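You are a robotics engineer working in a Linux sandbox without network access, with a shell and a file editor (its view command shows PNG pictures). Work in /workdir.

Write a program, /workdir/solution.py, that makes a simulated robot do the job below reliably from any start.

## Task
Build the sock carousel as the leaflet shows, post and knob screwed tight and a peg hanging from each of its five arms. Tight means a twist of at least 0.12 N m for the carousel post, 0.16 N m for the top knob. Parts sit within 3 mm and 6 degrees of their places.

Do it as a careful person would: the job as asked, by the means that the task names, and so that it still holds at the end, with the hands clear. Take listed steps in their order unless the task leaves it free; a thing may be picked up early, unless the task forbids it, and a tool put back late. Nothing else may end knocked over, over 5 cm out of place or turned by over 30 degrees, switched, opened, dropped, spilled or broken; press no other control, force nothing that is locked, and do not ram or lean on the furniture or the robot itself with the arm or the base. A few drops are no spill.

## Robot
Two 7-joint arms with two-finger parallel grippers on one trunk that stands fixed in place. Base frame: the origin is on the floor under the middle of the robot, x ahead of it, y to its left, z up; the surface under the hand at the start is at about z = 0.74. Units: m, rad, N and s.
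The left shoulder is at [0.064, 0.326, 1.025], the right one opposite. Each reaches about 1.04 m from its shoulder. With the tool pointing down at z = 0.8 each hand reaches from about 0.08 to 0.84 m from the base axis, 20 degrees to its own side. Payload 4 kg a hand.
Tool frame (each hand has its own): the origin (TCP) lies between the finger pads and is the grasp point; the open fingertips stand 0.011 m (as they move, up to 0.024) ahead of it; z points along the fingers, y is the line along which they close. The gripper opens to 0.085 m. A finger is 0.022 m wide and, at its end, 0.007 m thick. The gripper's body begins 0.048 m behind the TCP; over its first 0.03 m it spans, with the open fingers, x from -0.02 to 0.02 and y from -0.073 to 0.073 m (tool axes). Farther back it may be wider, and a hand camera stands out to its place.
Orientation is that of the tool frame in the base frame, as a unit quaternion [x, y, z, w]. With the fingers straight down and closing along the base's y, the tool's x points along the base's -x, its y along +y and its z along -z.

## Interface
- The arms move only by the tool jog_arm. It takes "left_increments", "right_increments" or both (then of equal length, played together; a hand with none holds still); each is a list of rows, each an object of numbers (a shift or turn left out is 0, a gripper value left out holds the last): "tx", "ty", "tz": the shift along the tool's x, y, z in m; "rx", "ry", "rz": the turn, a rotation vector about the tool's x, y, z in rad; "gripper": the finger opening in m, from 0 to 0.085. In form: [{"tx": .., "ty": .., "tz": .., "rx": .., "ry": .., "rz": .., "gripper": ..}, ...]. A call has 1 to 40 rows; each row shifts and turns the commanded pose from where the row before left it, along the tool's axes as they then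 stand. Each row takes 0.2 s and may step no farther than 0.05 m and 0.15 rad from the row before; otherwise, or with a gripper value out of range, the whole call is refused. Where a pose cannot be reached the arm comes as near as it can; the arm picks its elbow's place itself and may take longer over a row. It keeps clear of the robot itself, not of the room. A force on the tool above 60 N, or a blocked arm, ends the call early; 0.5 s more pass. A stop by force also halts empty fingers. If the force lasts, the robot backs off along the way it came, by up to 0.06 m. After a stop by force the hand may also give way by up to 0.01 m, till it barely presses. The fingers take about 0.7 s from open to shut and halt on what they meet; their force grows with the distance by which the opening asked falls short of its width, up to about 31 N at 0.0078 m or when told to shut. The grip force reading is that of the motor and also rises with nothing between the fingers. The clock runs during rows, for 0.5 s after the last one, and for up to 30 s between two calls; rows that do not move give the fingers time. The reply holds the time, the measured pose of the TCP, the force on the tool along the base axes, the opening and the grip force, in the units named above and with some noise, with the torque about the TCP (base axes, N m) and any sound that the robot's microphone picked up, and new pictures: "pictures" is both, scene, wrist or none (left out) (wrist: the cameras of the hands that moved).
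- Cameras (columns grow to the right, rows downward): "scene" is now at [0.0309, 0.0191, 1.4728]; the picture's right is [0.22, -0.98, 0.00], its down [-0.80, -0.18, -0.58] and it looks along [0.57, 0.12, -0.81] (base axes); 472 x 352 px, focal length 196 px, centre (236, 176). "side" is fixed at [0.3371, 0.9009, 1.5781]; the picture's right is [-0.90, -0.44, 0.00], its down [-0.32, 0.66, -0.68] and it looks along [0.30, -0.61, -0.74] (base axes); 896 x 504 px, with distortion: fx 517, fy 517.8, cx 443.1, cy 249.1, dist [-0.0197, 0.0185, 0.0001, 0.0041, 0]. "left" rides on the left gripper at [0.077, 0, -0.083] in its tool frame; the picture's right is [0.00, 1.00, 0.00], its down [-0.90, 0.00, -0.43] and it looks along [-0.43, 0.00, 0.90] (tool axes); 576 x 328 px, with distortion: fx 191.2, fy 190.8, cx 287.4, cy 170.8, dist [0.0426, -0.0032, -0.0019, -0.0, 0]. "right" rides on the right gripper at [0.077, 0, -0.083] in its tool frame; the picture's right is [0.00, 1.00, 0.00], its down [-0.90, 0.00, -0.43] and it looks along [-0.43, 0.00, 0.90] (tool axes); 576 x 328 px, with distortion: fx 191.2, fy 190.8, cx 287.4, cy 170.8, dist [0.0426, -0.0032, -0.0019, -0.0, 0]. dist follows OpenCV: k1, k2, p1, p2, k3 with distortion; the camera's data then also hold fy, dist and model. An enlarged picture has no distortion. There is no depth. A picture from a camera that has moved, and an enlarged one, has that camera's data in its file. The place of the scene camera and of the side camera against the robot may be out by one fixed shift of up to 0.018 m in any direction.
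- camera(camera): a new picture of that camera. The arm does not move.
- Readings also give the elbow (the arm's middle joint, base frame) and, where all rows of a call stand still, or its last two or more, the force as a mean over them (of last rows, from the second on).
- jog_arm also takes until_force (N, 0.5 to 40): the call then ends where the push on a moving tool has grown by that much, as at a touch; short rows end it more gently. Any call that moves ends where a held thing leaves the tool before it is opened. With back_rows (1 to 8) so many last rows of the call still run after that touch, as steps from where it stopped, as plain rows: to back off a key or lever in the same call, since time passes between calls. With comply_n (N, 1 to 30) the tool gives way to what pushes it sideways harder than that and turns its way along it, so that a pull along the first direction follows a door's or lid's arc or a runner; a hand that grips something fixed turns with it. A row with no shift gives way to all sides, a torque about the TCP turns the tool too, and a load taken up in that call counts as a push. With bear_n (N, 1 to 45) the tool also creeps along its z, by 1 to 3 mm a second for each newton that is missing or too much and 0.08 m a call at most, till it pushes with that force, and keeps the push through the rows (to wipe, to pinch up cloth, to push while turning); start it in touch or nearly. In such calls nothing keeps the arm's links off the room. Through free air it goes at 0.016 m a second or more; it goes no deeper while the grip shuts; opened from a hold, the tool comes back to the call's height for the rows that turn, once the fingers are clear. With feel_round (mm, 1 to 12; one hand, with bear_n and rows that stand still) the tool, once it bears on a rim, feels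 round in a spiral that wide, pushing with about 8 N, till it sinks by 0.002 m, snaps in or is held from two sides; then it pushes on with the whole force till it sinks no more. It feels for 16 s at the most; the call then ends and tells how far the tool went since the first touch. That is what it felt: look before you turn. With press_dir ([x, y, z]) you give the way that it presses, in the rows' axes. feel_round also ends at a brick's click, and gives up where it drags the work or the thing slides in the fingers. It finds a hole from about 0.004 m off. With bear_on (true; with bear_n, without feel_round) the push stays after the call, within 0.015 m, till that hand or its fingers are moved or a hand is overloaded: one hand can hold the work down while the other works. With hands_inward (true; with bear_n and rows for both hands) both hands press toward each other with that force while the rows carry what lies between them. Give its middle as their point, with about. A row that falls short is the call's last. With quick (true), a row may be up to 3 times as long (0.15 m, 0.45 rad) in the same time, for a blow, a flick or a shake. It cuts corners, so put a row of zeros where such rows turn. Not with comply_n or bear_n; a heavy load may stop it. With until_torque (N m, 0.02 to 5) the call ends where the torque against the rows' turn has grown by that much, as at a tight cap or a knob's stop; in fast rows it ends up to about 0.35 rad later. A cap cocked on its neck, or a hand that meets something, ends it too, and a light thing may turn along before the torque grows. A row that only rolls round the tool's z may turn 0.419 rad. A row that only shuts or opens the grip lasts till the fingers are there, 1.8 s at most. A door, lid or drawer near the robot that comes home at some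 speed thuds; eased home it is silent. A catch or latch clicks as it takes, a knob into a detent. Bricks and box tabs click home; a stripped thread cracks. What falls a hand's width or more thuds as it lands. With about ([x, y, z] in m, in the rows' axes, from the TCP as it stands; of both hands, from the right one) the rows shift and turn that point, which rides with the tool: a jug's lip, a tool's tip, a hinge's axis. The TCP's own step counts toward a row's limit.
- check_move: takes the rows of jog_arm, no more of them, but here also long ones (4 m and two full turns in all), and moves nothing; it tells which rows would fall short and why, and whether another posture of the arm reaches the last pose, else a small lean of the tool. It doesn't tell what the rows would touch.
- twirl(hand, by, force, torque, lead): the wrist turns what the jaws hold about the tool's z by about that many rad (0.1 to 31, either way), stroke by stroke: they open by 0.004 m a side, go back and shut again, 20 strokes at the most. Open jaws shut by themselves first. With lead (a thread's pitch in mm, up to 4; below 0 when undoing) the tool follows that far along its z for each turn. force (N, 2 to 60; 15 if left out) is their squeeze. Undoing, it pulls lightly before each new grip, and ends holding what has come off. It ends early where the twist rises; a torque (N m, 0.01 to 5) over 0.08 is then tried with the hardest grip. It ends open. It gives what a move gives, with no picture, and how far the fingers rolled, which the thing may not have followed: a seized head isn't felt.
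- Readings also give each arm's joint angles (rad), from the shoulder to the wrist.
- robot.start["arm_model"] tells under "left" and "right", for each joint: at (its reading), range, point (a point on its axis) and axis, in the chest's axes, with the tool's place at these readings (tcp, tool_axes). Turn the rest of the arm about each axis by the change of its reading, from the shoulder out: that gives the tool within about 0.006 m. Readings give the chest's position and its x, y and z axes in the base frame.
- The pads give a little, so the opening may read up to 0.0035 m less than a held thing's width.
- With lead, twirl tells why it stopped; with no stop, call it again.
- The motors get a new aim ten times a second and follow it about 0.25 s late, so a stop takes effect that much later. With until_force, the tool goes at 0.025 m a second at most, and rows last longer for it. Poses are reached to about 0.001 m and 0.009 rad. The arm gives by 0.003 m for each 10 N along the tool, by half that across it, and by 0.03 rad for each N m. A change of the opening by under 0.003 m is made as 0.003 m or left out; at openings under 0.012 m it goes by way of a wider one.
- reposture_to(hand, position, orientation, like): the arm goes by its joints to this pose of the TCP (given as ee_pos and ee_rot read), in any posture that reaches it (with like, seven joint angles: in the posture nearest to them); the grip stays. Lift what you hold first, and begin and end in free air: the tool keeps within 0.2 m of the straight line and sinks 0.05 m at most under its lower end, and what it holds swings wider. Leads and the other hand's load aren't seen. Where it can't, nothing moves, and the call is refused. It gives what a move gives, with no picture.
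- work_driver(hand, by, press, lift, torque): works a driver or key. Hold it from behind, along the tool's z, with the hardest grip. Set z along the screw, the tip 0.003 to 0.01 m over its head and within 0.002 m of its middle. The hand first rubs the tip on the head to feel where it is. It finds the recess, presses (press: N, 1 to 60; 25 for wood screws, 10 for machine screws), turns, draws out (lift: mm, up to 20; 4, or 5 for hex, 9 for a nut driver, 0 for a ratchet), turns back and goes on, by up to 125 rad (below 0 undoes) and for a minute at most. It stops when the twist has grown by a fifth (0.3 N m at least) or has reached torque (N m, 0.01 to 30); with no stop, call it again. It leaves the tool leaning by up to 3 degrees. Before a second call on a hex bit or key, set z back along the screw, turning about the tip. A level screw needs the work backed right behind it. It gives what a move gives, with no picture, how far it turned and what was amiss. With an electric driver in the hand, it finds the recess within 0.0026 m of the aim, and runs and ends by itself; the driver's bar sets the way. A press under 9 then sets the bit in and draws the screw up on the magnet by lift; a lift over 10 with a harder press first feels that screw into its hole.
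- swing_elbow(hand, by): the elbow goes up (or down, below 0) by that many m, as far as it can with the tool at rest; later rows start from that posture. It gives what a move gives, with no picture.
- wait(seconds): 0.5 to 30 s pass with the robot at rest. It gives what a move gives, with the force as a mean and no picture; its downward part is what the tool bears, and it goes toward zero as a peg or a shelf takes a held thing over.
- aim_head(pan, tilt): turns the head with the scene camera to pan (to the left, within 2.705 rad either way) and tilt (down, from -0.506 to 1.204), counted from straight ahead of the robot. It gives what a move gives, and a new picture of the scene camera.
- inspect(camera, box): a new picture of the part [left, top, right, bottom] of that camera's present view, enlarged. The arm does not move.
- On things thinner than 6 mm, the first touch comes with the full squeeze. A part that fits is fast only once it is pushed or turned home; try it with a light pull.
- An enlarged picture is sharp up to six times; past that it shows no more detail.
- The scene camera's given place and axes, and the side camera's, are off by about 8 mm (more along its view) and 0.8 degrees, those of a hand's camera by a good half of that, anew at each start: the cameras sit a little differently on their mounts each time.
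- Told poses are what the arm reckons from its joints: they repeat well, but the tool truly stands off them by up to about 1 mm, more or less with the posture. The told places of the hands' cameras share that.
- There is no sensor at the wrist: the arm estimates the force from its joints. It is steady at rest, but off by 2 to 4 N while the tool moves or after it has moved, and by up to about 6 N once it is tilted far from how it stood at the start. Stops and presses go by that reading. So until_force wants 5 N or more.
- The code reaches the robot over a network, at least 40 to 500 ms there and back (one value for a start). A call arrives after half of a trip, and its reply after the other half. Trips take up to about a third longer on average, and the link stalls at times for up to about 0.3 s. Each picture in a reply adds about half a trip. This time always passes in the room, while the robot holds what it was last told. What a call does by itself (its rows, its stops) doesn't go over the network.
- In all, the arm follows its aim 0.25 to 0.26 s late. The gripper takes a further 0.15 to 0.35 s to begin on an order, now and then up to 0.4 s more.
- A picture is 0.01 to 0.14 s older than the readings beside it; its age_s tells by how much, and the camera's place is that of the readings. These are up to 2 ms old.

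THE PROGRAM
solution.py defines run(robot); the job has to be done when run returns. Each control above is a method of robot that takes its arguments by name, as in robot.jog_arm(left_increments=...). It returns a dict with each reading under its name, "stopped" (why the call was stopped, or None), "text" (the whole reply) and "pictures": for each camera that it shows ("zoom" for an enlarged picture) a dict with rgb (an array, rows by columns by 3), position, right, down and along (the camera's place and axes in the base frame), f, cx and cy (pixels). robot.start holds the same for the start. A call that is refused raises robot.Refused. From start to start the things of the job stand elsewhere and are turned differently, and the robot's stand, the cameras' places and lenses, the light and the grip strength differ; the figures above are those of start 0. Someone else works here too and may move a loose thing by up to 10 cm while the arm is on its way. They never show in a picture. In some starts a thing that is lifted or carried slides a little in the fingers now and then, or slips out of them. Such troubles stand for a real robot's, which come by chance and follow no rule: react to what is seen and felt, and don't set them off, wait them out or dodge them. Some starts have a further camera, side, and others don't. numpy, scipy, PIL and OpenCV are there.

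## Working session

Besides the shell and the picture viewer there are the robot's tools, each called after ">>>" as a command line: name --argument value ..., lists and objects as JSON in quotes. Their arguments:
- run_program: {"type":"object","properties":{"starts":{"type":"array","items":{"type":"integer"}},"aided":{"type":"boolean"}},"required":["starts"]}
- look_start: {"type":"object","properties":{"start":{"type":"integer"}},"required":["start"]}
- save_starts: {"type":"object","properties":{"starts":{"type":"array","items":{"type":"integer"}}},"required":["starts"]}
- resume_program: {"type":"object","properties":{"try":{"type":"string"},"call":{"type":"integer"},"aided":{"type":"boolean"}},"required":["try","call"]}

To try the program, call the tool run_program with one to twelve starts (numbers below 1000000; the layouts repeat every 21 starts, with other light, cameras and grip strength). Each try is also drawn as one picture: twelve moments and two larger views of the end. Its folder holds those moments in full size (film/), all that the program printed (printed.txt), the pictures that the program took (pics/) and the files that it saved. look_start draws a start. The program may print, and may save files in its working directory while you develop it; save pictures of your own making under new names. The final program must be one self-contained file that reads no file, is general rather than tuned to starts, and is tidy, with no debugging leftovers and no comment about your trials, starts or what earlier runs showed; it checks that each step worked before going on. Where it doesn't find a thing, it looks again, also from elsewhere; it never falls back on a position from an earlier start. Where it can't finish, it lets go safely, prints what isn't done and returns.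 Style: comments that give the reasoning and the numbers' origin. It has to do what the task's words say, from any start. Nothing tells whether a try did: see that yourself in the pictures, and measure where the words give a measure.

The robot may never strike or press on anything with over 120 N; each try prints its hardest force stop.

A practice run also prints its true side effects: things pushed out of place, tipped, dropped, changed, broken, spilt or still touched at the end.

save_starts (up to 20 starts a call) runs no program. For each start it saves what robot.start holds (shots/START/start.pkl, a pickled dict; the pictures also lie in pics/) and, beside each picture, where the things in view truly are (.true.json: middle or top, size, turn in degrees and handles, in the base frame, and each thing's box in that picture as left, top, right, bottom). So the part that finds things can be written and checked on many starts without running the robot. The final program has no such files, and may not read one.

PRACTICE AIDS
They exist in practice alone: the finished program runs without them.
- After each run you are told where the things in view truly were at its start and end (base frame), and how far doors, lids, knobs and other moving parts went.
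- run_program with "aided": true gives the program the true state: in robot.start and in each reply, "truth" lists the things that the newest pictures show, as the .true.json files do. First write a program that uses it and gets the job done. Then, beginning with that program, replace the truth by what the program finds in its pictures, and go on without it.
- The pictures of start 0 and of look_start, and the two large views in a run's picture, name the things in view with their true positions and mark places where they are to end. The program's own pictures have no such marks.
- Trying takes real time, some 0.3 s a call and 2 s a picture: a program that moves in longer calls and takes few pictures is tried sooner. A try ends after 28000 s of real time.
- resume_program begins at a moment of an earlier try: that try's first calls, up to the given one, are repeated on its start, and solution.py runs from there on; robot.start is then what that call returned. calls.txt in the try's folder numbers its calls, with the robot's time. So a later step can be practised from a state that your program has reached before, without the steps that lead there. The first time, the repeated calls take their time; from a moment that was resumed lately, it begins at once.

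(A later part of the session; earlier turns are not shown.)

View /workdir/v/a.png

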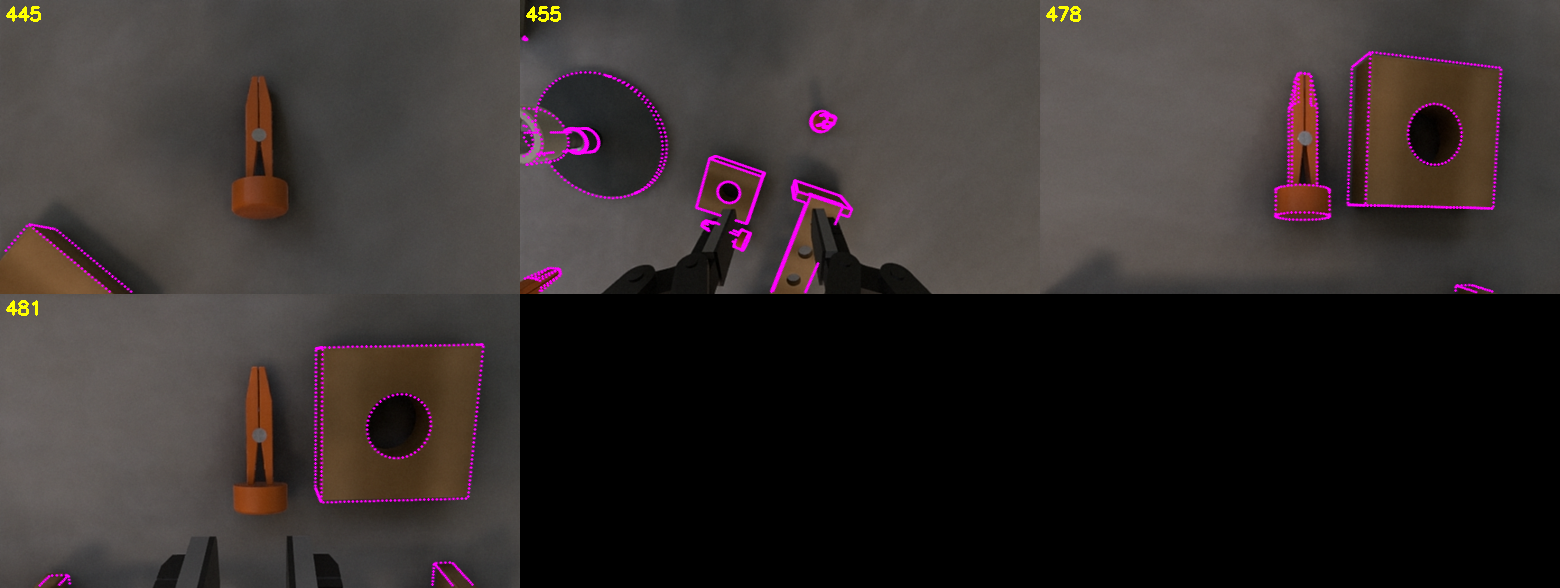

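```bash
cd /workdir; for s in 3 4 5 6 7 8; do echo "== $s"; grep -E "TROUBLE|SEEN|NOTE|Error|sound" runs/023_start$s/log.txt | grep -v "NOTE Setback" | cut -c1-150 | head -24; echo "lowers: $(grep -c LOWER runs/023_start$s/log.txt) picks: $(grep -c PICK runs/023_start$s/log.txt) refused: $(grep -c REFUSED runs/023_start$s/log.txt)"; done
```

```text
== 3
[ 195.8 #64] SEEN holder block [0.67, -0.09, 0.751] -90.0 0
[ 865.8 #349] TROUBLE the arm does not go into its seat
[ 882.6 #352] SEEN carousel arm [0.78, 0.011, 0.774] -70.0 14
[1474.6 #541] SEEN hanging peg [0.38, -0.24, 0.779] -90.0 81
[1477.5 #544] SEEN hanging peg [0.379, -0.24, 0.754] -90.0 79
[1511.6 #557] SEEN hanging peg [0.518, -0.271, 0.752] 153.0 86
[1511.6 #557] TROUBLE the left arm stopped on its way: stopped (left hand): the held thing left the tool; the commanded pose is now the measured one
[1513.1 #558] SEEN hanging peg [0.584, -0.259, 0.749] 143.0 80
[1582.4 #582] NOTE The carousel is built.
lowers: 46 picks: 18 refused: 4
== 4
[ 155.5 #51] SEEN holder block [0.77, -0.04, 0.751] -90.0 0
[ 236.3 #70] SEEN carousel arm [0.38, -0.1, 0.778] 120.0 9
[ 239.7 #73] SEEN carousel arm [0.38, -0.102, 0.753] 120.0 9
[ 241.5 #74] SEEN carousel arm [0.38, -0.102, 0.747] 120.0 9
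[ 282.3 #85] SEEN hanging peg [0.5, -0.159, 0.779] -180.0 80
[ 285.8 #88] SEEN hanging peg [0.499, -0.159, 0.753] -180.0 79
[ 824.1 #250] SEEN locking disc [0.47, 0.0, 0.745] 20.0 0
[ 832.5 #254] TROUBLE the fingers did not get round the part
[1445.9 #423] NOTE The carousel is built.
lowers: 18 picks: 18 refused: 4
== 5
[ 205.8 #68] SEEN carousel arm [0.38, 0.02, 0.777] 0.0 8
[ 207.7 #70] SEEN holder block [0.72, -0.14, 0.751] -90.0 0
[ 208.8 #71] SEEN carousel arm [0.38, 0.021, 0.752] 0.0 9
[ 777.4 #274] SEEN carousel arm [0.4, 0.08, 0.777] 0.0 10
[ 780.4 #277] SEEN carousel arm [0.399, 0.08, 0.752] 0.0 9
[1345.1 #441] SEEN hanging peg [0.353, -0.098, 0.779] 150.0 80
[1346.4 #442] SEEN hanging peg [0.399, -0.079, 0.779] 150.0 80
[1349.2 #445] SEEN hanging peg [0.4, -0.08, 0.755] 150.0 80
[1350.8 #446] SEEN hanging peg [0.399, -0.079, 0.749] 150.0 80
[1417.1 #471] NOTE The carousel is built.
lowers: 27 picks: 18 refused: 2
== 6
[ 149.1 #51] SEEN holder block [0.67, 0.01, 0.751] -90.0 0
[ 218.2 #65] SEEN carousel post [0.36, -0.239, 0.784] 89.0 89
[ 221.1 #68] SEEN carousel post [0.361, -0.24, 0.76] 90.0 89
[ 863.4 #298] SEEN top knob [0.36, 0.06, 0.781] 164.0 1
[ 866.0 #301] SEEN top knob [0.36, 0.06, 0.756] 164.0 2
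[1133.3 #339] SEEN hanging peg [0.493, 0.013, 0.752] -80.0 77
[1133.3 #339] TROUBLE the left arm stopped on its way: stopped (left hand): the held thing left the tool; the commanded pose is now the measured one
[1166.2 #351] SEEN hanging peg [0.498, 0.015, 0.749] -82.0 80
[1412.6 #448] NOTE The carousel is built.
lowers: 22 picks: 18 refused: 1
== 7
[  64.3 #18] SEEN holder block [0.77, -0.19, 0.751] -90.0 0
[ 217.5 #68] SEEN locking disc [0.36, 0.021, 0.774] -94.0 1
[ 220.4 #71] SEEN locking disc [0.36, 0.021, 0.749] -94.0 0
[ 257.9 #84] SEEN hanging peg [0.36, 0.141, 0.778] -90.0 81
[ 260.9 #87] SEEN hanging peg [0.36, 0.14, 0.753] -90.0 82
[ 286.8 #98] SEEN iron foot [0.645, -0.047, 0.761] -87.0 0
[ 797.8 #259] SEEN carousel arm [0.498, 0.141, 0.776] 180.0 11
[ 800.5 #262] SEEN carousel arm [0.498, 0.142, 0.754] -179.0 11
[ 802.1 #263] SEEN carousel arm [0.498, 0.142, 0.748] -180.0 11
[ 998.5 #347] SEEN top knob [0.5, 0.14, 0.78] 64.0 1
[1001.2 #350] SEEN top knob [0.5, 0.14, 0.757] 65.0 0
[1534.5 #496] SEEN hanging peg [0.4, -0.079, 0.779] 150.0 83
[1537.4 #499] SEEN hanging peg [0.401, -0.079, 0.754] 150.0 83
[1609.5 #524] NOTE The carousel is built.
lowers: 26 picks: 20 refused: 3
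== 8
[ 204.1 #67] SEEN carousel arm [0.426, 0.14, 0.766] 180.0 27
[ 206.4 #69] SEEN carousel arm [0.422, 0.139, 0.776] 180.0 10
[ 207.3 #70] SEEN carousel arm [0.423, 0.139, 0.752] 180.0 9
[ 227.6 #76] SEEN holder block [0.77, -0.04, 0.751] -90.0 0
[ 265.4 #87] SEEN carousel arm [0.439, -0.12, 0.778] -30.0 10
[ 268.1 #90] SEEN carousel arm [0.439, -0.12, 0.753] -30.0 9
[ 269.7 #91] SEEN carousel arm [0.439, -0.12, 0.747] -30.0 9
[ 297.7 #101] TROUBLE the post has slipped
[ 379.0 #119] TROUBLE the fingers did not get round the part
[ 403.6 #127] SEEN carousel post [0.872, 0.206, 0.755] -113.0 89
[ 405.8 #128] SEEN carousel post [0.887, 0.228, 0.755] 66.0 89
[ 405.8 #128] TROUBLE the post has slipped
[ 407.1 #129] SEEN carousel post [0.894, 0.244, 0.755] 67.0 89
[ 942.2 #313] SEEN top knob [0.46, -0.001, 0.781] -141.0 1
[ 944.6 #316] SEEN top knob [0.46, -0.001, 0.756] -141.0 0
[1408.7 #435] SEEN hanging peg [0.48, -0.04, 0.78] -60.0 81
[1411.3 #438] SEEN hanging peg [0.48, -0.04, 0.752] -60.0 81
[1479.9 #463] NOTE The carousel is built.
lowers: 19 picks: 22 refused: 3
```

```bash
cd /workdir; awk '/#196\] PICK/,/#276\] PICK/' runs/023_start0/log.txt | grep -E "LOWER|search|fit|TROUBLE|bear|REFUSED" | cut -c1-200 | head -40; awk '/#196\] PICK/,/#276\] PICK/' runs/023_start0/log.txt | grep -B4 TROUBLE | cut -c1-200
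```

```text
[ 624.0 #204] search v204 arm moved [0.15 1.91 0.5 ] [ 0.32 -0.49 -0.34] support 0.74/175
[ 624.0 #204] search v204 arm moved [-0.16  3.39 -0.32] [ 0.87 -0.1   0.14] support 0.76/219
[ 624.0 #204] fit    v204 arm moved [ 0.02  0.14 -0.07] [ 0.06  0.05 -0.01] support 0.76/252
[ 624.0 #204] search v203 hub moved [ 0.03  0.04 -0.28] [-0.    0.    3.54] support 0.84/201
[ 629.8 #207] LOWER [0. 0. 0.] above 12.9 of 18.0 nose [-0.55  0.04 12.92]
[ 632.0 #208]    jog_ l {'bear_n': 10, 'comply_n': 4, 'press_dir': [0.16372782631718294, -0.005127359739435802, 0.9864922245367943]} [0.6892, 0.1751, 0.9486]  F [-1.1, 1.0, 9.5] Tz 0.06 w 0.0117 
[ 635.4 #213] search v213 arm moved [ 0.11 -0.6  -1.5 ] [-1.96  0.57 -0.22] support 0.65/159
[ 635.4 #213] search v213 arm moved [-0.64  0.9  -3.3 ] [-2.2   1.29  0.53] support 0.82/213
[ 635.4 #213] fit    v213 arm moved [-0.02 -0.    0.07] [-0.11  0.07  0.01] support 0.83/289
[ 635.4 #213] search v212 hub moved [ 0.32 -0.03 -0.38] [-0.    0.    0.26] support 0.78/209
[ 641.3 #216] LOWER [0. 0. 0.] above 12.0 of 18.0 nose [ 0.22  0.03 12.02]
[ 643.5 #217]    jog_ l {'bear_n': 10, 'comply_n': 4, 'press_dir': [0.2074413032630576, 0.009607875097623744, 0.9782002833963159]} [0.6894, 0.174, 0.9494]  F [-0.8, 0.8, 10.3] Tz 0.03 w 0.0121 
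[ 649.1 #221] LOWER [1.2 0.  0. ] above 12.1 of 18.0 nose [ 1.17 -0.1  12.02]
[ 651.4 #222]    jog_ l {'bear_n': 10, 'comply_n': 4, 'press_dir': [0.2129111887308178, 0.00902254136247567, 0.9770298969123679]} [0.6898, 0.1748, 0.9494]  F [-1.2, 0.5, 9.1] Tz -0.11 w 0.0121 
[ 656.7 #226] LOWER [-1.2  0.   0. ] above 12.0 of 18.0 nose [-0.04 -0.46 11.95]
[ 659.0 #227]    jog_ l {'bear_n': 10, 'comply_n': 4, 'press_dir': [0.21142313222269546, 0.008070821660037641, 0.9773613052494335]} [0.6895, 0.1738, 0.9494]  F [0.3, 3.0, 9.7] Tz -0.01 w 0.0121 
[ 664.7 #231] LOWER [0.6  1.04 0.  ] above 12.1 of 18.0 nose [ 0.14  0.94 11.98]
[ 666.9 #232]    jog_ l {'bear_n': 10, 'comply_n': 4, 'press_dir': [0.21538372359148772, 0.0062403992896098714, 0.9765095539873495]} [0.6885, 0.174, 0.9495]  F [-0.8, 0.5, 8.9] Tz -0.12 w 0.0121 
[ 672.5 #236] LOWER [-0.6  -1.04  0.  ] above 12.0 of 18.0 nose [-0.21 -1.21 11.94]
[ 674.8 #237]    jog_ l {'bear_n': 10, 'comply_n': 4, 'press_dir': [0.21169977704236187, 0.010867935092332442, 0.9772743178796028]} [0.6902, 0.1736, 0.9492]  F [-0.6, 2.7, 10.1] Tz -0.05 w 0.0121 
[ 680.4 #241] LOWER [-0.6   1.04  0.  ] above 12.1 of 18.0 nose [-0.2   0.75 12.1 ]
[ 682.6 #242]    jog_ l {'bear_n': 10, 'comply_n': 4, 'press_dir': [0.20868730309546435, 0.008359253888083215, 0.9779466920038007]} [0.6884, 0.1738, 0.9495]  F [0.4, 2.0, 10.3] Tz -0.1 w 0.0121 
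[ 688.1 #246] LOWER [ 0.6  -1.04  0.  ] above 12.0 of 18.0 nose [ 0.46 -1.45 12.05]
[ 690.3 #247]    jog_ l {'bear_n': 10, 'comply_n': 4, 'press_dir': [0.20594902947102622, 0.00864782233747316, 0.978524507832462]} [0.6907, 0.1741, 0.9495]  F [-0.8, 1.6, 10.0] Tz 0.0 w 0.0121 
[ 693.9 #252] search v252 arm moved [ 0.09  0.79 -0.63] [-0.18  0.32 -0.03] support 0.78/219
[ 693.9 #252] search v252 arm moved [ 0.92  4.66 -3.23] [ 0.8  -0.3   0.09] support 0.87/226
[ 693.9 #252] fit    v252 arm moved [-0.03 -0.03  0.04] [-0.04  0.08  0.01] support 0.88/301
[ 693.9 #252] search v251 hub moved [ 0.18  0.47 -0.33] [-0.   -0.   -0.45] support 0.81/205
[ 700.6 #255] LOWER [0. 0. 0.] above 8.0 of 18.0 nose [ 4.4  -0.53  7.93]
[ 702.8 #256]    jog_ l {'bear_n': 10, 'comply_n': 4, 'press_dir': [0.20317447617142576, 0.008359253888083215, 0.9791068660299047]} [0.6901, 0.1739, 0.9491]  F [-1.3, 2.4, 9.3] Tz 0.04 w 0.0121 
[ 708.9 #260] LOWER [1.82 1.05 0.  ] above 8.4 of 18.0 nose [4.51 1.27 8.41]
[ 711.1 #261]    jog_ l {'bear_n': 10, 'comply_n': 4, 'press_dir': [0.19740284174267397, 0.006152639089873763, 0.9803031485740247]} [0.6886, 0.1746, 0.9495]  F [-1.8, 1.8, 10.6] Tz 0.08 w 0.0121 
[ 714.4 #264] TROUBLE the left arm stopped on its way: None
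[ 730.6 #268] search v268 arm moved [-0.24  1.61 -1.19] [2.38 0.06 0.6 ] support 0.53/202
[ 730.6 #268] search v268 arm moved [-0.32  1.21 -1.79] [3.94 0.01 0.6 ] support 0.60/205
[ 735.3 #271] LOWER [0. 0. 0.] above -1.0 of 0.0 nose [ 0.78  0.31 -1.07]
[ 711.1 #261]    jog_ l {'bear_n': 10, 'comply_n': 4, 'press_dir': [0.19740284174267397, 0.006152639089873763, 0.9803031485740247]} [0.6886, 0.1746, 0.9495]  F [-1.8, 1.8, 10.6] Tz 0.08 w 0.0121 
[ 712.0 #262]    repo l {} [0.6885, 0.1746, 0.9495] [-0.1  0.   0. ] F [0.2, 0.5, 1.7] Tz -0.02 w 0.0121 
[ 713.6 #263]    jog_ l {'until_force': 20} [0.6885, 0.1747, 0.9654]  F [0.2, 1.0, -2.7] Tz -0.29 w 0.0121 
[ 714.4 #264]    repo l {} [0.69, 0.1737, 0.9656] [0.71 5.79 2.34] F [-1.4, 8.4, 1.5] Tz -0.17 w 0.0121 
[ 714.4 #264] TROUBLE the left arm stopped on its way: None
```

View /workdir/v/a.png

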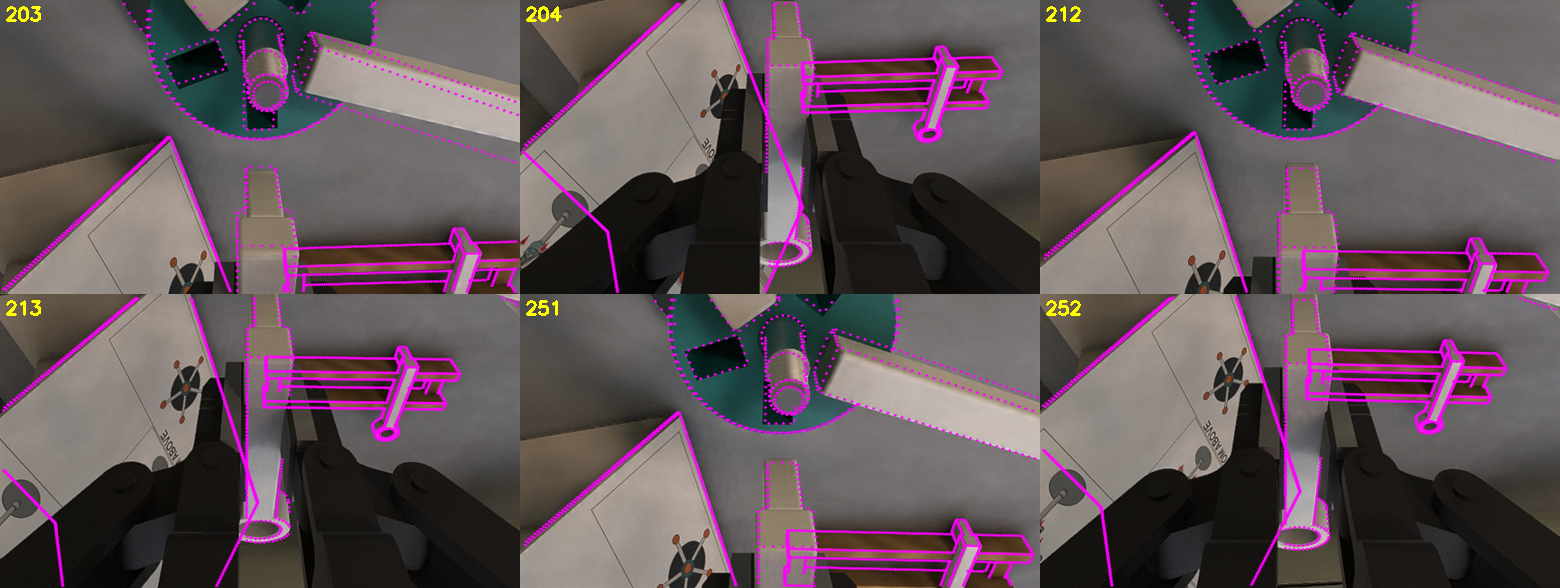

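View /workdir/v/a.png

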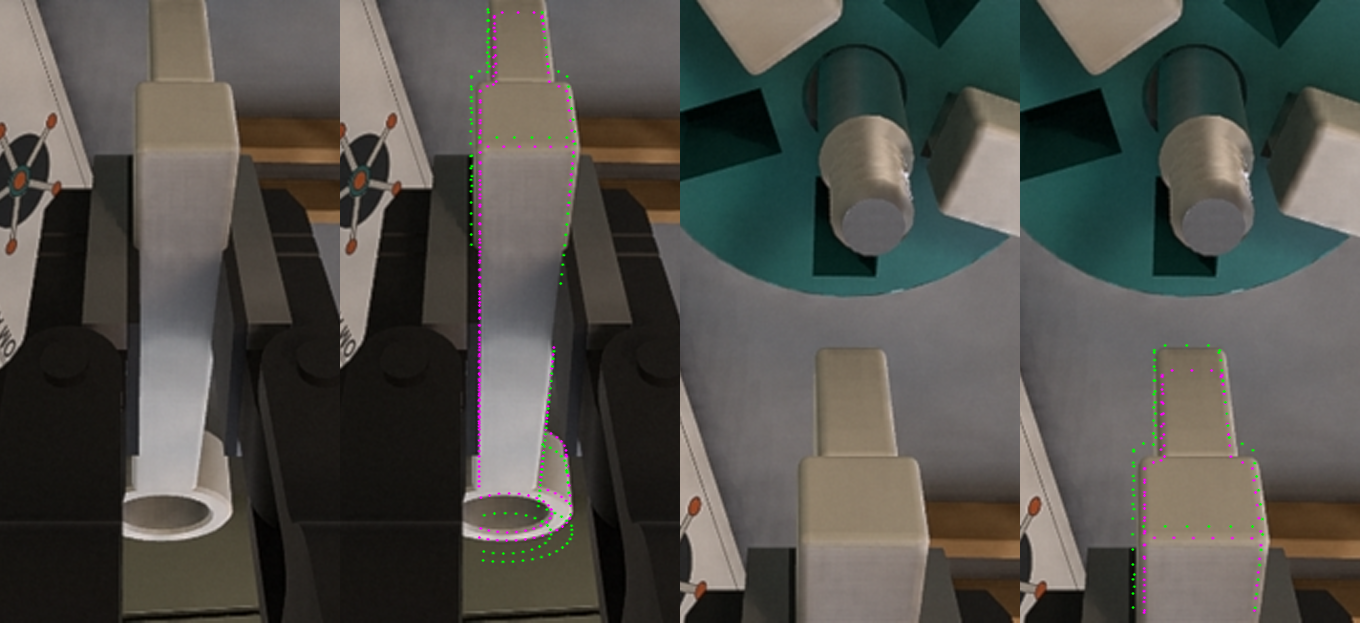

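View /workdir/v/a.png

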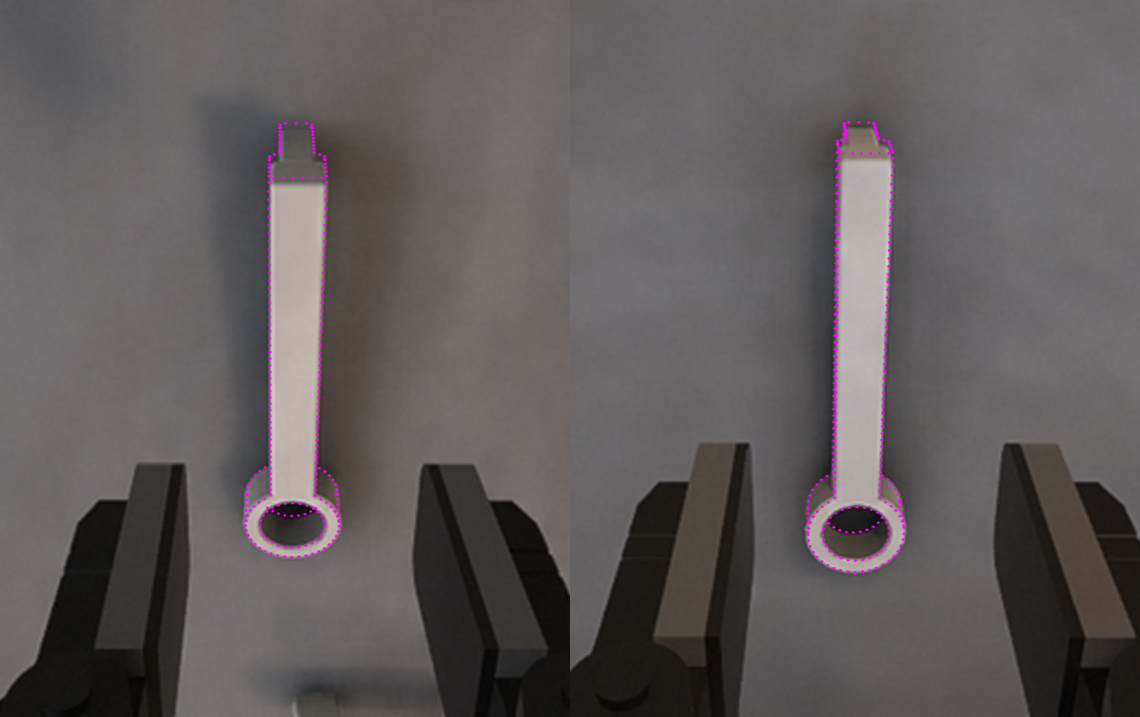

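View /workdir/v/a.png

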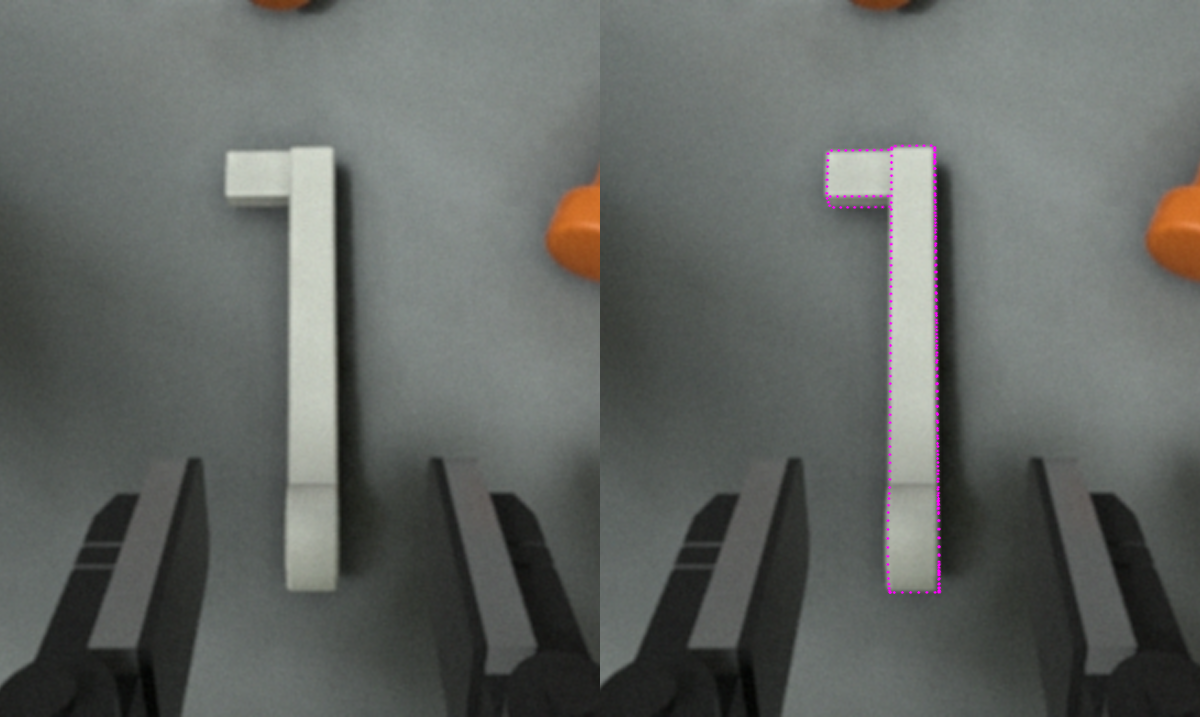

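```bash
cd /workdir; awk '/#109\] PICK/,/#162\] PICK/' runs/023_start1/log.txt | cut -c1-190; ls runs/023_start1/v01[0-6]*
```

```text
[ 309.5 #109] PICK right arm(upright 0.83) at [821.88  61.72 744.56] grasp [21.54  0.   18.33] tilt 38/40 open 34 way 1 -> upright [ 374.63 -256.07  758.93] cost 0.82
[ 313.1 #110]    repo r {} [0.8299, 0.0661, 0.7935] [-0.16  0.38  0.  ] F [-0.9, 0.0, 0.7] Tz -0.14 w 0.0335 
[ 315.4 #111]    jog_ r {'until_force': 10} [0.8471, 0.0702, 0.7696]  F [-1.0, -0.4, 0.7] Tz -0.11 w 0.0335 
[ 316.8 #112]    jog_ r {} [0.8471, 0.0702, 0.7695]  F [-1.0, -0.4, 0.7] Tz -0.11 w 0.0119 
[ 318.9 #113]    jog_ r {} [0.8479, 0.0723, 0.8495]  F [-0.2, 0.8, -0.5] Tz -0.24 w 0.0119 
[ 327.6 #114]    repo r {} [0.387, -0.2779, 1.1401] [-0.14 -0.17  0.1 ] F [0.9, -2.1, 0.1] Tz 0.18 w 0.0119 
[ 330.7 #115] SEEN carousel arm [0.407, -0.3, 0.747] -66.0 10
[ 330.7 #115]    repo r {} [0.3874, -0.2775, 0.8023] [0.26 0.23 0.12] F [-0.5, -2.2, -0.8] Tz 0.0 w 0.0094 
[ 330.7 #116] search v116 arm moved [ 1.11 -0.03 -0.21] [ 0.17  0.04 -1.17] support 0.04/58
[ 330.7 #116] search v116 arm moved [ 6.22 -8.9   2.31] [-4.81 -0.65 -0.95] support 0.40/65
[ 331.7 #117]    jog_ r {} [0.3851, -0.2759, 0.8021]  F [0.1, -1.9, 0.3] Tz -0.07 w 0.0 stopped in row 1 (right hand): the held thing left the tool; the commanded pose is now the measured on
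[ 332.8 #118]    repo r {} [0.3807, -0.2747, 0.7863] [-0.02 -3.44  8.72] F [-1.3, -10.4, 26.2] Tz 0.13 w 0.0 
[ 332.8 #118] TROUBLE the right arm stopped on its way: None
[ 332.8 #118] NOTE Setback: the right arm stopped on its way: None.
[ 335.0 #119] SEEN carousel arm [0.43, -0.287, 0.75] -66.0 90
[ 335.0 #119]    jog_ r {} [0.3804, -0.2748, 0.7865]  F [-0.6, -2.2, 0.5] Tz 0.12 w 0.032 
[ 338.6 #120]    wait r {'seconds': 3} [0.3805, -0.2748, 0.7866]  F [-0.8, -2.2, 0.3] Tz 0.13 w 0.032 
[ 348.8 #121]    repo r {} [0.3695, -0.3056, 0.9398] [-0.6   0.17 -0.2 ] F [-1.2, 0.1, -1.3] Tz -0.16 w 0.032 
[ 348.8 #122] CHECKPOINT bearings
[ 348.8 #122] CHECKPOINT room
[ 348.8 #122] MOUNT post
[ 365.7 #123]    jog_ r {} [0.37, -0.3056, 0.9399]  F [-0.8, -0.3, -1.3] Tz -0.06 w 0.0421 
[ 370.3 #124]    repo r {} [0.7299, 0.0024, 0.8457] [0.3  0.95 0.14] F [0.7, 1.4, 0.5] Tz -0.2 w 0.0421 
[ 378.6 #126]    repo r {} [0.7207, -0.044, 0.9304] [0.23 0.25 0.35] F [-1.4, 0.3, -0.3] Tz -0.12 w 0.0421 
[ 378.6 #127] CHECKPOINT moved post
[ 378.6 #127] MOUNT post
[ 389.8 #128]    jog_ r {} [0.7207, -0.0442, 0.9302]  F [-1.4, 0.3, -0.5] Tz -0.13 w 0.032 
[ 392.2 #129]    repo r {} [0.7511, -0.055, 0.8657] [-0.21 -0.33  0.1 ] F [-0.1, 0.5, 0.6] Tz -0.08 w 0.032 
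[ 402.9 #131]    jog_ r {} [0.751, -0.0548, 0.8656]  F [-0.1, 0.6, 0.3] Tz -0.08 w 0.0421 
[ 404.1 #132]    repo r {} [0.743, -0.0741, 0.9113] [ 0.25 -0.24  0.22] F [-0.5, -1.6, 0.2] Tz 0.01 w 0.0421 
[ 408.5 #133]    repo r {} [0.7283, 0.0009, 0.8452] [ 0.06 -0.33 -0.07] F [0.4, 0.3, 0.7] Tz -0.15 w 0.0421 
[ 417.1 #135]    repo r {} [0.7201, -0.0444, 0.9302] [ 0.37 -0.04  0.15] F [-0.7, -0.5, 0.6] Tz -0.12 w 0.0421 
[ 417.1 #136] CHECKPOINT moved post
[ 417.1 #136] MOUNT post
[ 429.5 #137]    jog_ r {} [0.7201, -0.0444, 0.93]  F [-0.7, -0.6, 0.9] Tz -0.13 w 0.0421 
[ 434.9 #138]    repo r {} [0.7297, 0.0022, 0.8455] [ 0.24 -0.01 -0.41] F [-0.3, 1.5, 0.3] Tz -0.24 w 0.0421 
[ 443.1 #140]    repo r {} [0.7195, -0.0442, 0.9299] [-0.46 -0.16 -0.15] F [-0.3, -0.1, 0.4] Tz 0.01 w 0.0421 
[ 443.1 #141] CHECKPOINT moved post
[ 443.1 #141] MOUNT post
[ 455.5 #142]    jog_ r {} [0.7195, -0.0442, 0.93]  F [-0.2, -0.2, 0.3] Tz 0.01 w 0.032 
[ 458.1 #143]    repo r {} [0.7516, -0.0537, 0.8639] [ 0.54  0.13 -0.31] F [-0.4, 1.0, 1.8] Tz -0.14 w 0.032 
[ 467.7 #145]    jog_ r {} [0.7516, -0.0537, 0.864]  F [-0.4, 0.9, 1.7] Tz -0.15 w 0.0421 
[ 469.0 #146]    repo r {} [0.7436, -0.0724, 0.9096] [ 0.25  0.06 -0.01] F [-0.1, -1.1, 2.0] Tz -0.11 w 0.0421 
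[ 473.4 #147]    repo r {} [0.7299, 0.0011, 0.8454] [ 0.79  0.06 -0.07] F [0.7, 1.0, -1.0] Tz -0.29 w 0.0421 
[ 481.7 #149]    repo r {} [0.7209, -0.0446, 0.9298] [ 0.58 -0.16 -0.25] F [0.1, -1.1, 0.0] Tz -0.04 w 0.0421 
[ 481.7 #150] CHECKPOINT moved post
[ 481.7 #150] MOUNT post
[ 494.7 #151]    jog_ r {} [0.7208, -0.0445, 0.9297]  F [0.3, -0.9, 0.0] Tz -0.06 w 0.032 
[ 497.4 #152]    repo r {} [0.7496, -0.0537, 0.8639] [-0.42 -0.08  0.08] F [-0.5, -1.1, -1.2] Tz 0.14 w 0.032 
[ 507.8 #154]    jog_ r {} [0.7503, -0.0535, 0.8638]  F [-0.7, -1.0, -0.7] Tz 0.08 w 0.0421 
[ 509.0 #155]    repo r {} [0.7416, -0.0724, 0.9098] [ 0.16 -0.35  0.42] F [-1.4, -0.2, 1.2] Tz -0.03 w 0.0421 
[ 513.3 #156]    repo r {} [0.7287, 0.0018, 0.846] [-0.18  0.58  0.55] F [0.4, 0.1, 0.0] Tz -0.29 w 0.0421 
[ 521.4 #158]    repo r {} [0.7203, -0.0442, 0.9303] [0.21 0.07 0.25] F [-0.4, 0.4, 0.9] Tz -0.07 w 0.0421 
[ 521.4 #159] CHECKPOINT moved post
[ 521.4 #159] MOUNT post
[ 534.3 #160]    jog_ r {} [0.7202, -0.0442, 0.93]  F [-0.4, 0.4, 0.9] Tz -0.09 w 0.0421 
[ 539.7 #161]    repo r {} [0.7284, 0.0026, 0.8454] [-0.14 -0.19 -0.22] F [-0.7, 0.4, 0.8] Tz -0.17 w 0.0421 
[ 539.7 #162] PICK right post(lying 0.57) at [785.61 -17.76 753.8 ] grasp [-13.7   0.   86.5] tilt 39/50 open 42 way 1 -> upright [439.99 -19.99 740.  ] cost 2.13
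runs/023_start1/v0100.pkl
runs/023_start1/v0109.pkl
runs/023_start1/v0116.pkl
runs/023_start1/v0122.pkl
runs/023_start1/v0125.pkl
runs/023_start1/v0127.pkl
runs/023_start1/v0130.pkl
runs/023_start1/v0134.pkl
runs/023_start1/v0136.pkl
runs/023_start1/v0139.pkl
runs/023_start1/v0141.pkl
runs/023_start1/v0144.pkl
runs/023_start1/v0148.pkl
runs/023_start1/v0150.pkl
runs/023_start1/v0153.pkl
runs/023_start1/v0157.pkl
runs/023_start1/v0159.pkl
runs/023_start1/v0162.pkl
runs/023_start1/v0169.pkl
```

View /workdir/v/a.png

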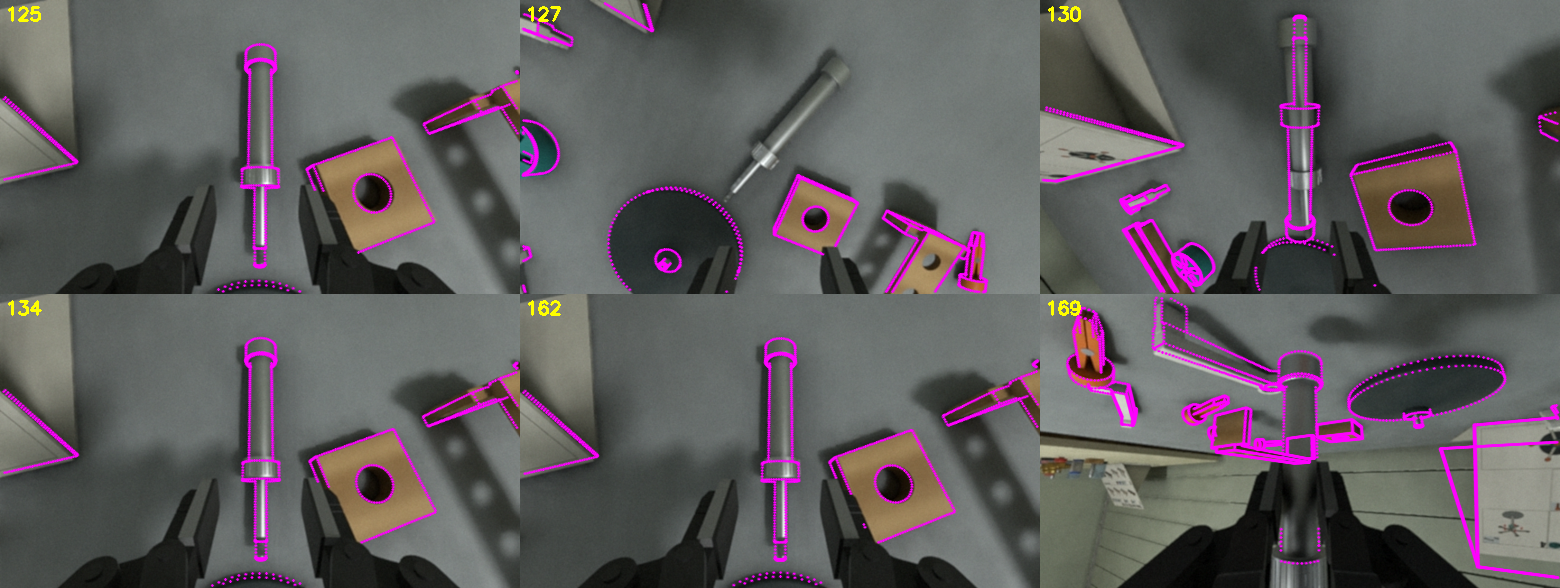

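View /workdir/v/a.png

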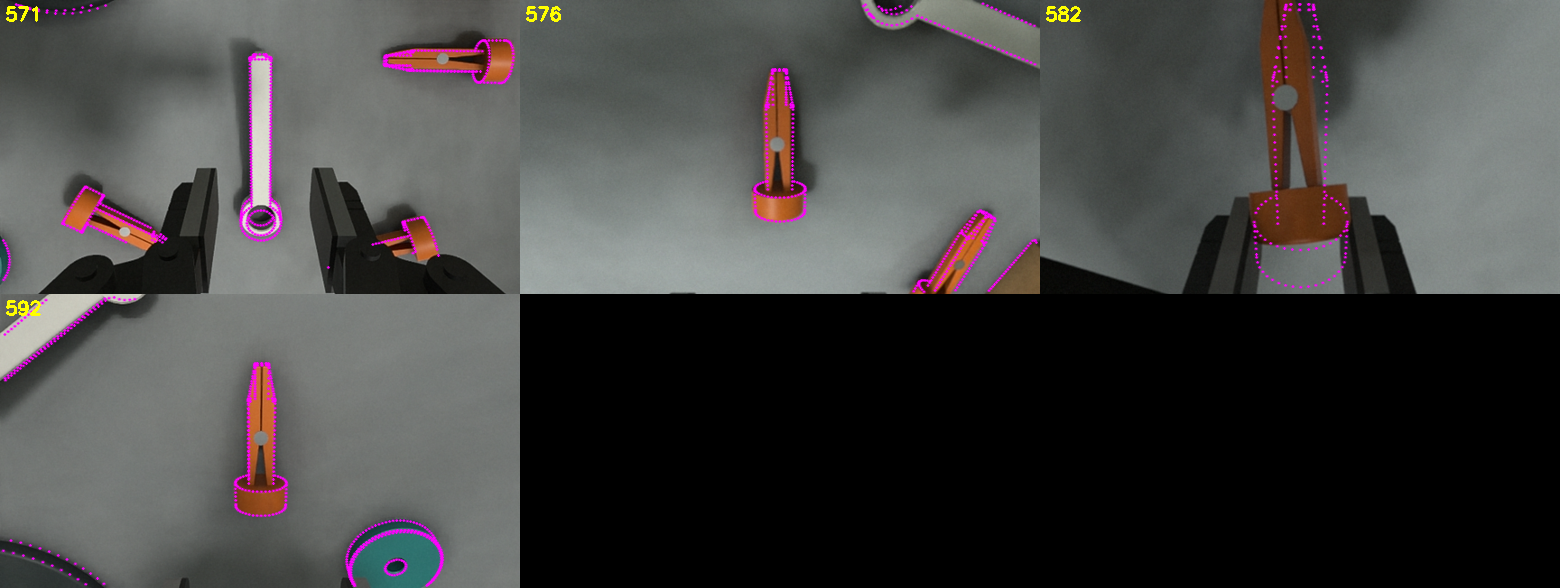

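```bash
cd /workdir; awk '/#24[6-9]\]/,/#262\]/' runs/023_start4/log.txt | cut -c1-170 | head -24; echo; awk '/#9[6-9]\]/,/#135\]/' runs/023_start8/log.txt | cut -c1-170 | head -60
```

```text
[ 816.6 #246]    jog_ l {} [0.6681, 0.1169, 1.0823]  F [-0.8, 0.5, 0.6] Tz 0.06 w 0.0756 
[ 819.7 #247]    repo l {} [0.4252, 0.0301, 0.9823] [-0.51 -0.21  0.06] F [-0.1, 0.8, 0.9] Tz 0.0 w 0.0756 
[ 821.6 #248]    repo l {} [0.4272, 0.0301, 0.8623] [ 0.26 -0.13  0.05] F [-0.2, 0.2, 1.9] Tz 0.13 w 0.0756 
[ 821.6 #249] PICK left disc(upright 0.81) at [429.21  29.2  745.23] grasp [ 0.    0.   22.59] tilt 1/0 open 75 way 1 -> seat [659.92 109.47 930.5 ] cost 0.24
[ 824.1 #250] SEEN locking disc [0.47, 0.0, 0.745] 20.0 0
[ 824.1 #250]    repo l {} [0.4297, 0.0293, 0.7922] [ 0.05  0.3  -0.62] F [-0.1, 2.1, 1.1] Tz 0.22 w 0.0756 
[ 826.3 #251]    jog_ l {'until_force': 10} [0.4292, 0.0289, 0.7632]  F [-0.3, 0.9, 1.8] Tz 0.22 w 0.0756 
[ 828.4 #252]    jog_ l {} [0.4294, 0.029, 0.7639]  F [-0.5, 0.8, 2.6] Tz 0.18 w 0.0 
[ 830.3 #253]    jog_ l {} [0.429, 0.0294, 0.7632]  F [0.3, 0.6, 1.0] Tz 0.06 w 0.0756 
[ 832.5 #254]    jog_ l {} [0.4303, 0.0289, 0.8641]  F [-0.5, 1.4, -0.2] Tz 0.04 w 0.0756 
[ 832.5 #254] TROUBLE the fingers did not get round the part
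[ 832.5 #254] NOTE Setback: the fingers did not get round the part.
[ 832.5 #254] MOUNT disc
[ 833.8 #255]    jog_ l {} [0.4301, 0.029, 0.8636]  F [-0.6, 1.4, -0.3] Tz 0.04 w 0.0756 
[ 836.3 #256]    repo l {} [0.43, 0.0284, 0.8626] [-0.3  -0.3  -0.22] F [-0.2, -0.6, 0.7] Tz -0.01 w 0.0756 
[ 838.8 #258]    repo l {} [0.4058, 0.0485, 0.9399] [-0.16  0.35 -0.1 ] F [-1.4, -0.5, -0.2] Tz -0.11 w 0.0756 
[ 838.8 #259] CHECKPOINT moved disc
[ 838.8 #259] MOUNT disc
[ 842.3 #260]    jog_ l {} [0.4059, 0.0483, 0.9396]  F [-1.3, -0.6, -0.2] Tz -0.11 w 0.0756 
[ 844.1 #261]    repo l {} [0.4727, -0.0039, 0.8623] [ 0.16 -0.44 -0.64] F [0.6, 1.8, 1.2] Tz 0.11 w 0.0756 
[ 844.1 #262] PICK left disc(upright 0.75) at [473.71  -3.63 745.26] grasp [ 0.    0.   22.59] tilt 0/0 open 75 way 1 -> seat [659.92 109.47 930.5 ] cost 0.25

[ 289.1 #96]    repo l {} [0.8341, 0.23, 0.8545] [ 0.28 -0.11 -0.41] F [-0.5, -0.1, -2.3] Tz 0.12 w 0.0424 
[ 289.1 #97] PICK left post(lying 0.82) at [871.25 211.05 754.36] grasp [-13.76   0.    82.94] tilt 30/60 open 42 way 1 -> upright [ 359.98 -200.    740.  ] cost 2.18
[ 292.5 #98]    repo l {} [0.8667, 0.2136, 0.794] [ 0.69  0.25 -0.15] F [1.0, 0.1, -1.9] Tz 0.05 w 0.0424 
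[ 294.5 #99]    jog_ l {'until_force': 10} [0.8782, 0.2074, 0.7685]  F [0.3, 0.7, -2.2] Tz 0.04 w 0.0424 
[ 296.4 #100]    jog_ l {} [0.8783, 0.2072, 0.7685]  F [0.7, 0.8, -2.1] Tz 0.07 w 0.0199 
[ 297.7 #101]    jog_ l {} [0.8803, 0.2075, 0.8212]  F [-1.2, 0.0, -2.1] Tz 0.09 w 0.0 stopped in row 5 (left hand): the held thing left the tool; the commanded pose is n
[ 297.7 #101] TROUBLE the post has slipped
[ 297.7 #101] NOTE Setback: the post has slipped.
[ 299.1 #102]    jog_ l {} [0.88, 0.2073, 0.8209]  F [-0.3, 1.4, -2.4] Tz 0.02 w 0.0399 
[ 302.6 #103]    wait r {'seconds': 3} [0.44, -0.4198, 1.12]  F [0.8, -0.3, 0.7] Tz -0.01 w 0.0344 
[ 305.7 #104]    repo l {} [0.8051, 0.2206, 0.9299] [ 0.45 -0.27 -0.15] F [1.4, -0.1, -1.2] Tz -0.1 w 0.0399 
[ 305.7 #105] MOUNT post
[ 326.0 #106]    jog_ l {} [0.8052, 0.2206, 0.9301]  F [1.5, -0.1, -1.2] Tz -0.11 w 0.0428 
[ 334.5 #107]    repo l {} [0.8243, 0.2384, 0.8624] [ 0.4  -0.11 -0.17] F [1.4, 0.3, -2.0] Tz 0.03 w 0.0428 
[ 346.3 #109]    repo l {} [0.8059, 0.2183, 0.93] [-0.23 -0.06 -0.05] F [0.4, 1.0, -1.1] Tz -0.08 w 0.0428 
[ 346.3 #110] CHECKPOINT moved post
[ 346.3 #110] MOUNT post
[ 357.9 #111]    jog_ l {} [0.8059, 0.2183, 0.93]  F [0.4, 1.1, -1.0] Tz -0.09 w 0.0428 
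[ 367.1 #112]    repo l {} [0.7961, 0.243, 0.8141] [-0.25 -0.13 -0.21] F [-0.5, -0.1, -2.3] Tz 0.39 w 0.0428 
[ 367.1 #113] PICK left post(lying 0.40) at [863.47 210.92 754.78] grasp [-8.94  0.   90.49] tilt 59/30 open 42 way 1 -> upright [ 359.98 -200.    740.  ] cost 2.69
[ 370.9 #114]    repo l {} [0.7879, 0.2474, 0.8152] [ 0.38 -0.08  0.33] F [0.0, 0.2, -3.0] Tz 0.12 w 0.0428 
[ 372.3 #115]    repo l {} [0.8417, 0.2213, 0.7791] [-0.03 -0.13  0.04] F [-1.4, -0.3, -3.8] Tz 0.27 w 0.0428 
[ 374.2 #116]    jog_ l {'until_force': 10} [0.8644, 0.2099, 0.7636]  F [-0.2, 0.1, -3.1] Tz 0.25 w 0.0428 
[ 375.9 #117]    jog_ l {} [0.8644, 0.2101, 0.7637]  F [-0.4, 0.3, -2.9] Tz 0.25 w 0.0288 
[ 377.1 #118]    jog_ l {} [0.8644, 0.2101, 0.7637]  F [-0.3, 0.1, -3.0] Tz 0.24 w 0.0428 
[ 379.0 #119]    jog_ l {} [0.7874, 0.2479, 0.8154]  F [-0.6, -0.9, -4.0] Tz 0.31 w 0.0428 
[ 379.0 #119] TROUBLE the fingers did not get round the part
[ 379.0 #119] NOTE Setback: the fingers did not get round the part.
[ 379.0 #119] MOUNT post
[ 386.7 #120]    jog_ l {} [0.7874, 0.2476, 0.8151]  F [-0.7, -1.0, -3.9] Tz 0.31 w 0.0428 
[ 390.5 #121]    repo l {} [0.7873, 0.2478, 1.0707] [-0.1  0.2  0.7] F [-0.6, -0.2, -3.5] Tz 0.21 w 0.0424 
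[ 395.7 #122]    repo l {} [0.8277, 0.2282, 0.8558] [-0.27 -0.27  0.11] F [-0.7, 0.1, -2.9] Tz 0.04 w 0.0428 
[ 395.7 #123] PICK left post(lying 0.82) at [870.96 206.86 755.26] grasp [-13.76   0.    82.94] tilt 29/60 open 42 way 1 -> upright [ 359.98 -200.    740.  ] cost 2.89
[ 398.8 #124]    repo l {} [0.8359, 0.2243, 0.856] [ 0.08  0.24 -0.36] F [0.6, 0.9, -1.6] Tz -0.09 w 0.0424 
[ 400.0 #125]    repo l {} [0.8667, 0.2095, 0.7945] [ 0.37  0.21 -0.61] F [0.0, -0.6, -1.4] Tz 0.14 w 0.0424 
[ 401.9 #126]    jog_ l {'until_force': 10} [0.8793, 0.2035, 0.7693]  F [-0.4, -0.6, -0.9] Tz 0.17 w 0.0424 
[ 403.6 #127] SEEN carousel post [0.872, 0.206, 0.755] -113.0 89
[ 403.6 #127]    jog_ l {} [0.8791, 0.2026, 0.7691]  F [-0.7, 0.7, -1.5] Tz 0.09 w 0.0199 
[ 405.8 #128] SEEN carousel post [0.887, 0.228, 0.755] 66.0 89
[ 405.8 #128]    jog_ l {} [0.8788, 0.2034, 0.8497]  F [1.6, 1.5, -2.3] Tz -0.14 w 0.0 heard: thud | stopped in row 8 (left hand): the held thing left the tool; the comma
[ 405.8 #128] TROUBLE the post has slipped
[ 405.8 #128] NOTE Setback: the post has slipped.
[ 407.1 #129] SEEN carousel post [0.894, 0.244, 0.755] 67.0 89
[ 407.1 #129]    jog_ l {} [0.8787, 0.2034, 0.8497]  F [1.6, 1.6, -2.2] Tz -0.15 w 0.0399 
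[ 410.7 #130]    wait r {'seconds': 3} [0.44, -0.4197, 1.12]  F [0.3, 0.4, -0.3] Tz -0.1 w 0.0344 
[ 413.3 #131]    repo l {} [0.8026, 0.218, 0.9303] [0.46 0.33 0.25] F [0.2, 0.9, -1.1] Tz -0.1 w 0.0399 
[ 413.3 #132] MOUNT post
[ 427.7 #133]    jog_ l {} [0.8025, 0.2181, 0.93]  F [0.2, 0.9, -1.3] Tz -0.11 w 0.0428 
[ 430.2 #134]    repo l {} [0.8212, 0.2468, 0.8643] [-0.27  0.55  0.19] F [0.5, 0.3, -1.2] Tz 0.0 w 0.0428 
[ 430.2 #135] PICK left post(lying 0.83) at [894.22 244.43 753.75] grasp [-18.39   4.93 126.93] tilt 24/70 open 42 way 1 -> upright [ 360.   -199.98  740.  ] cost 5.87
```

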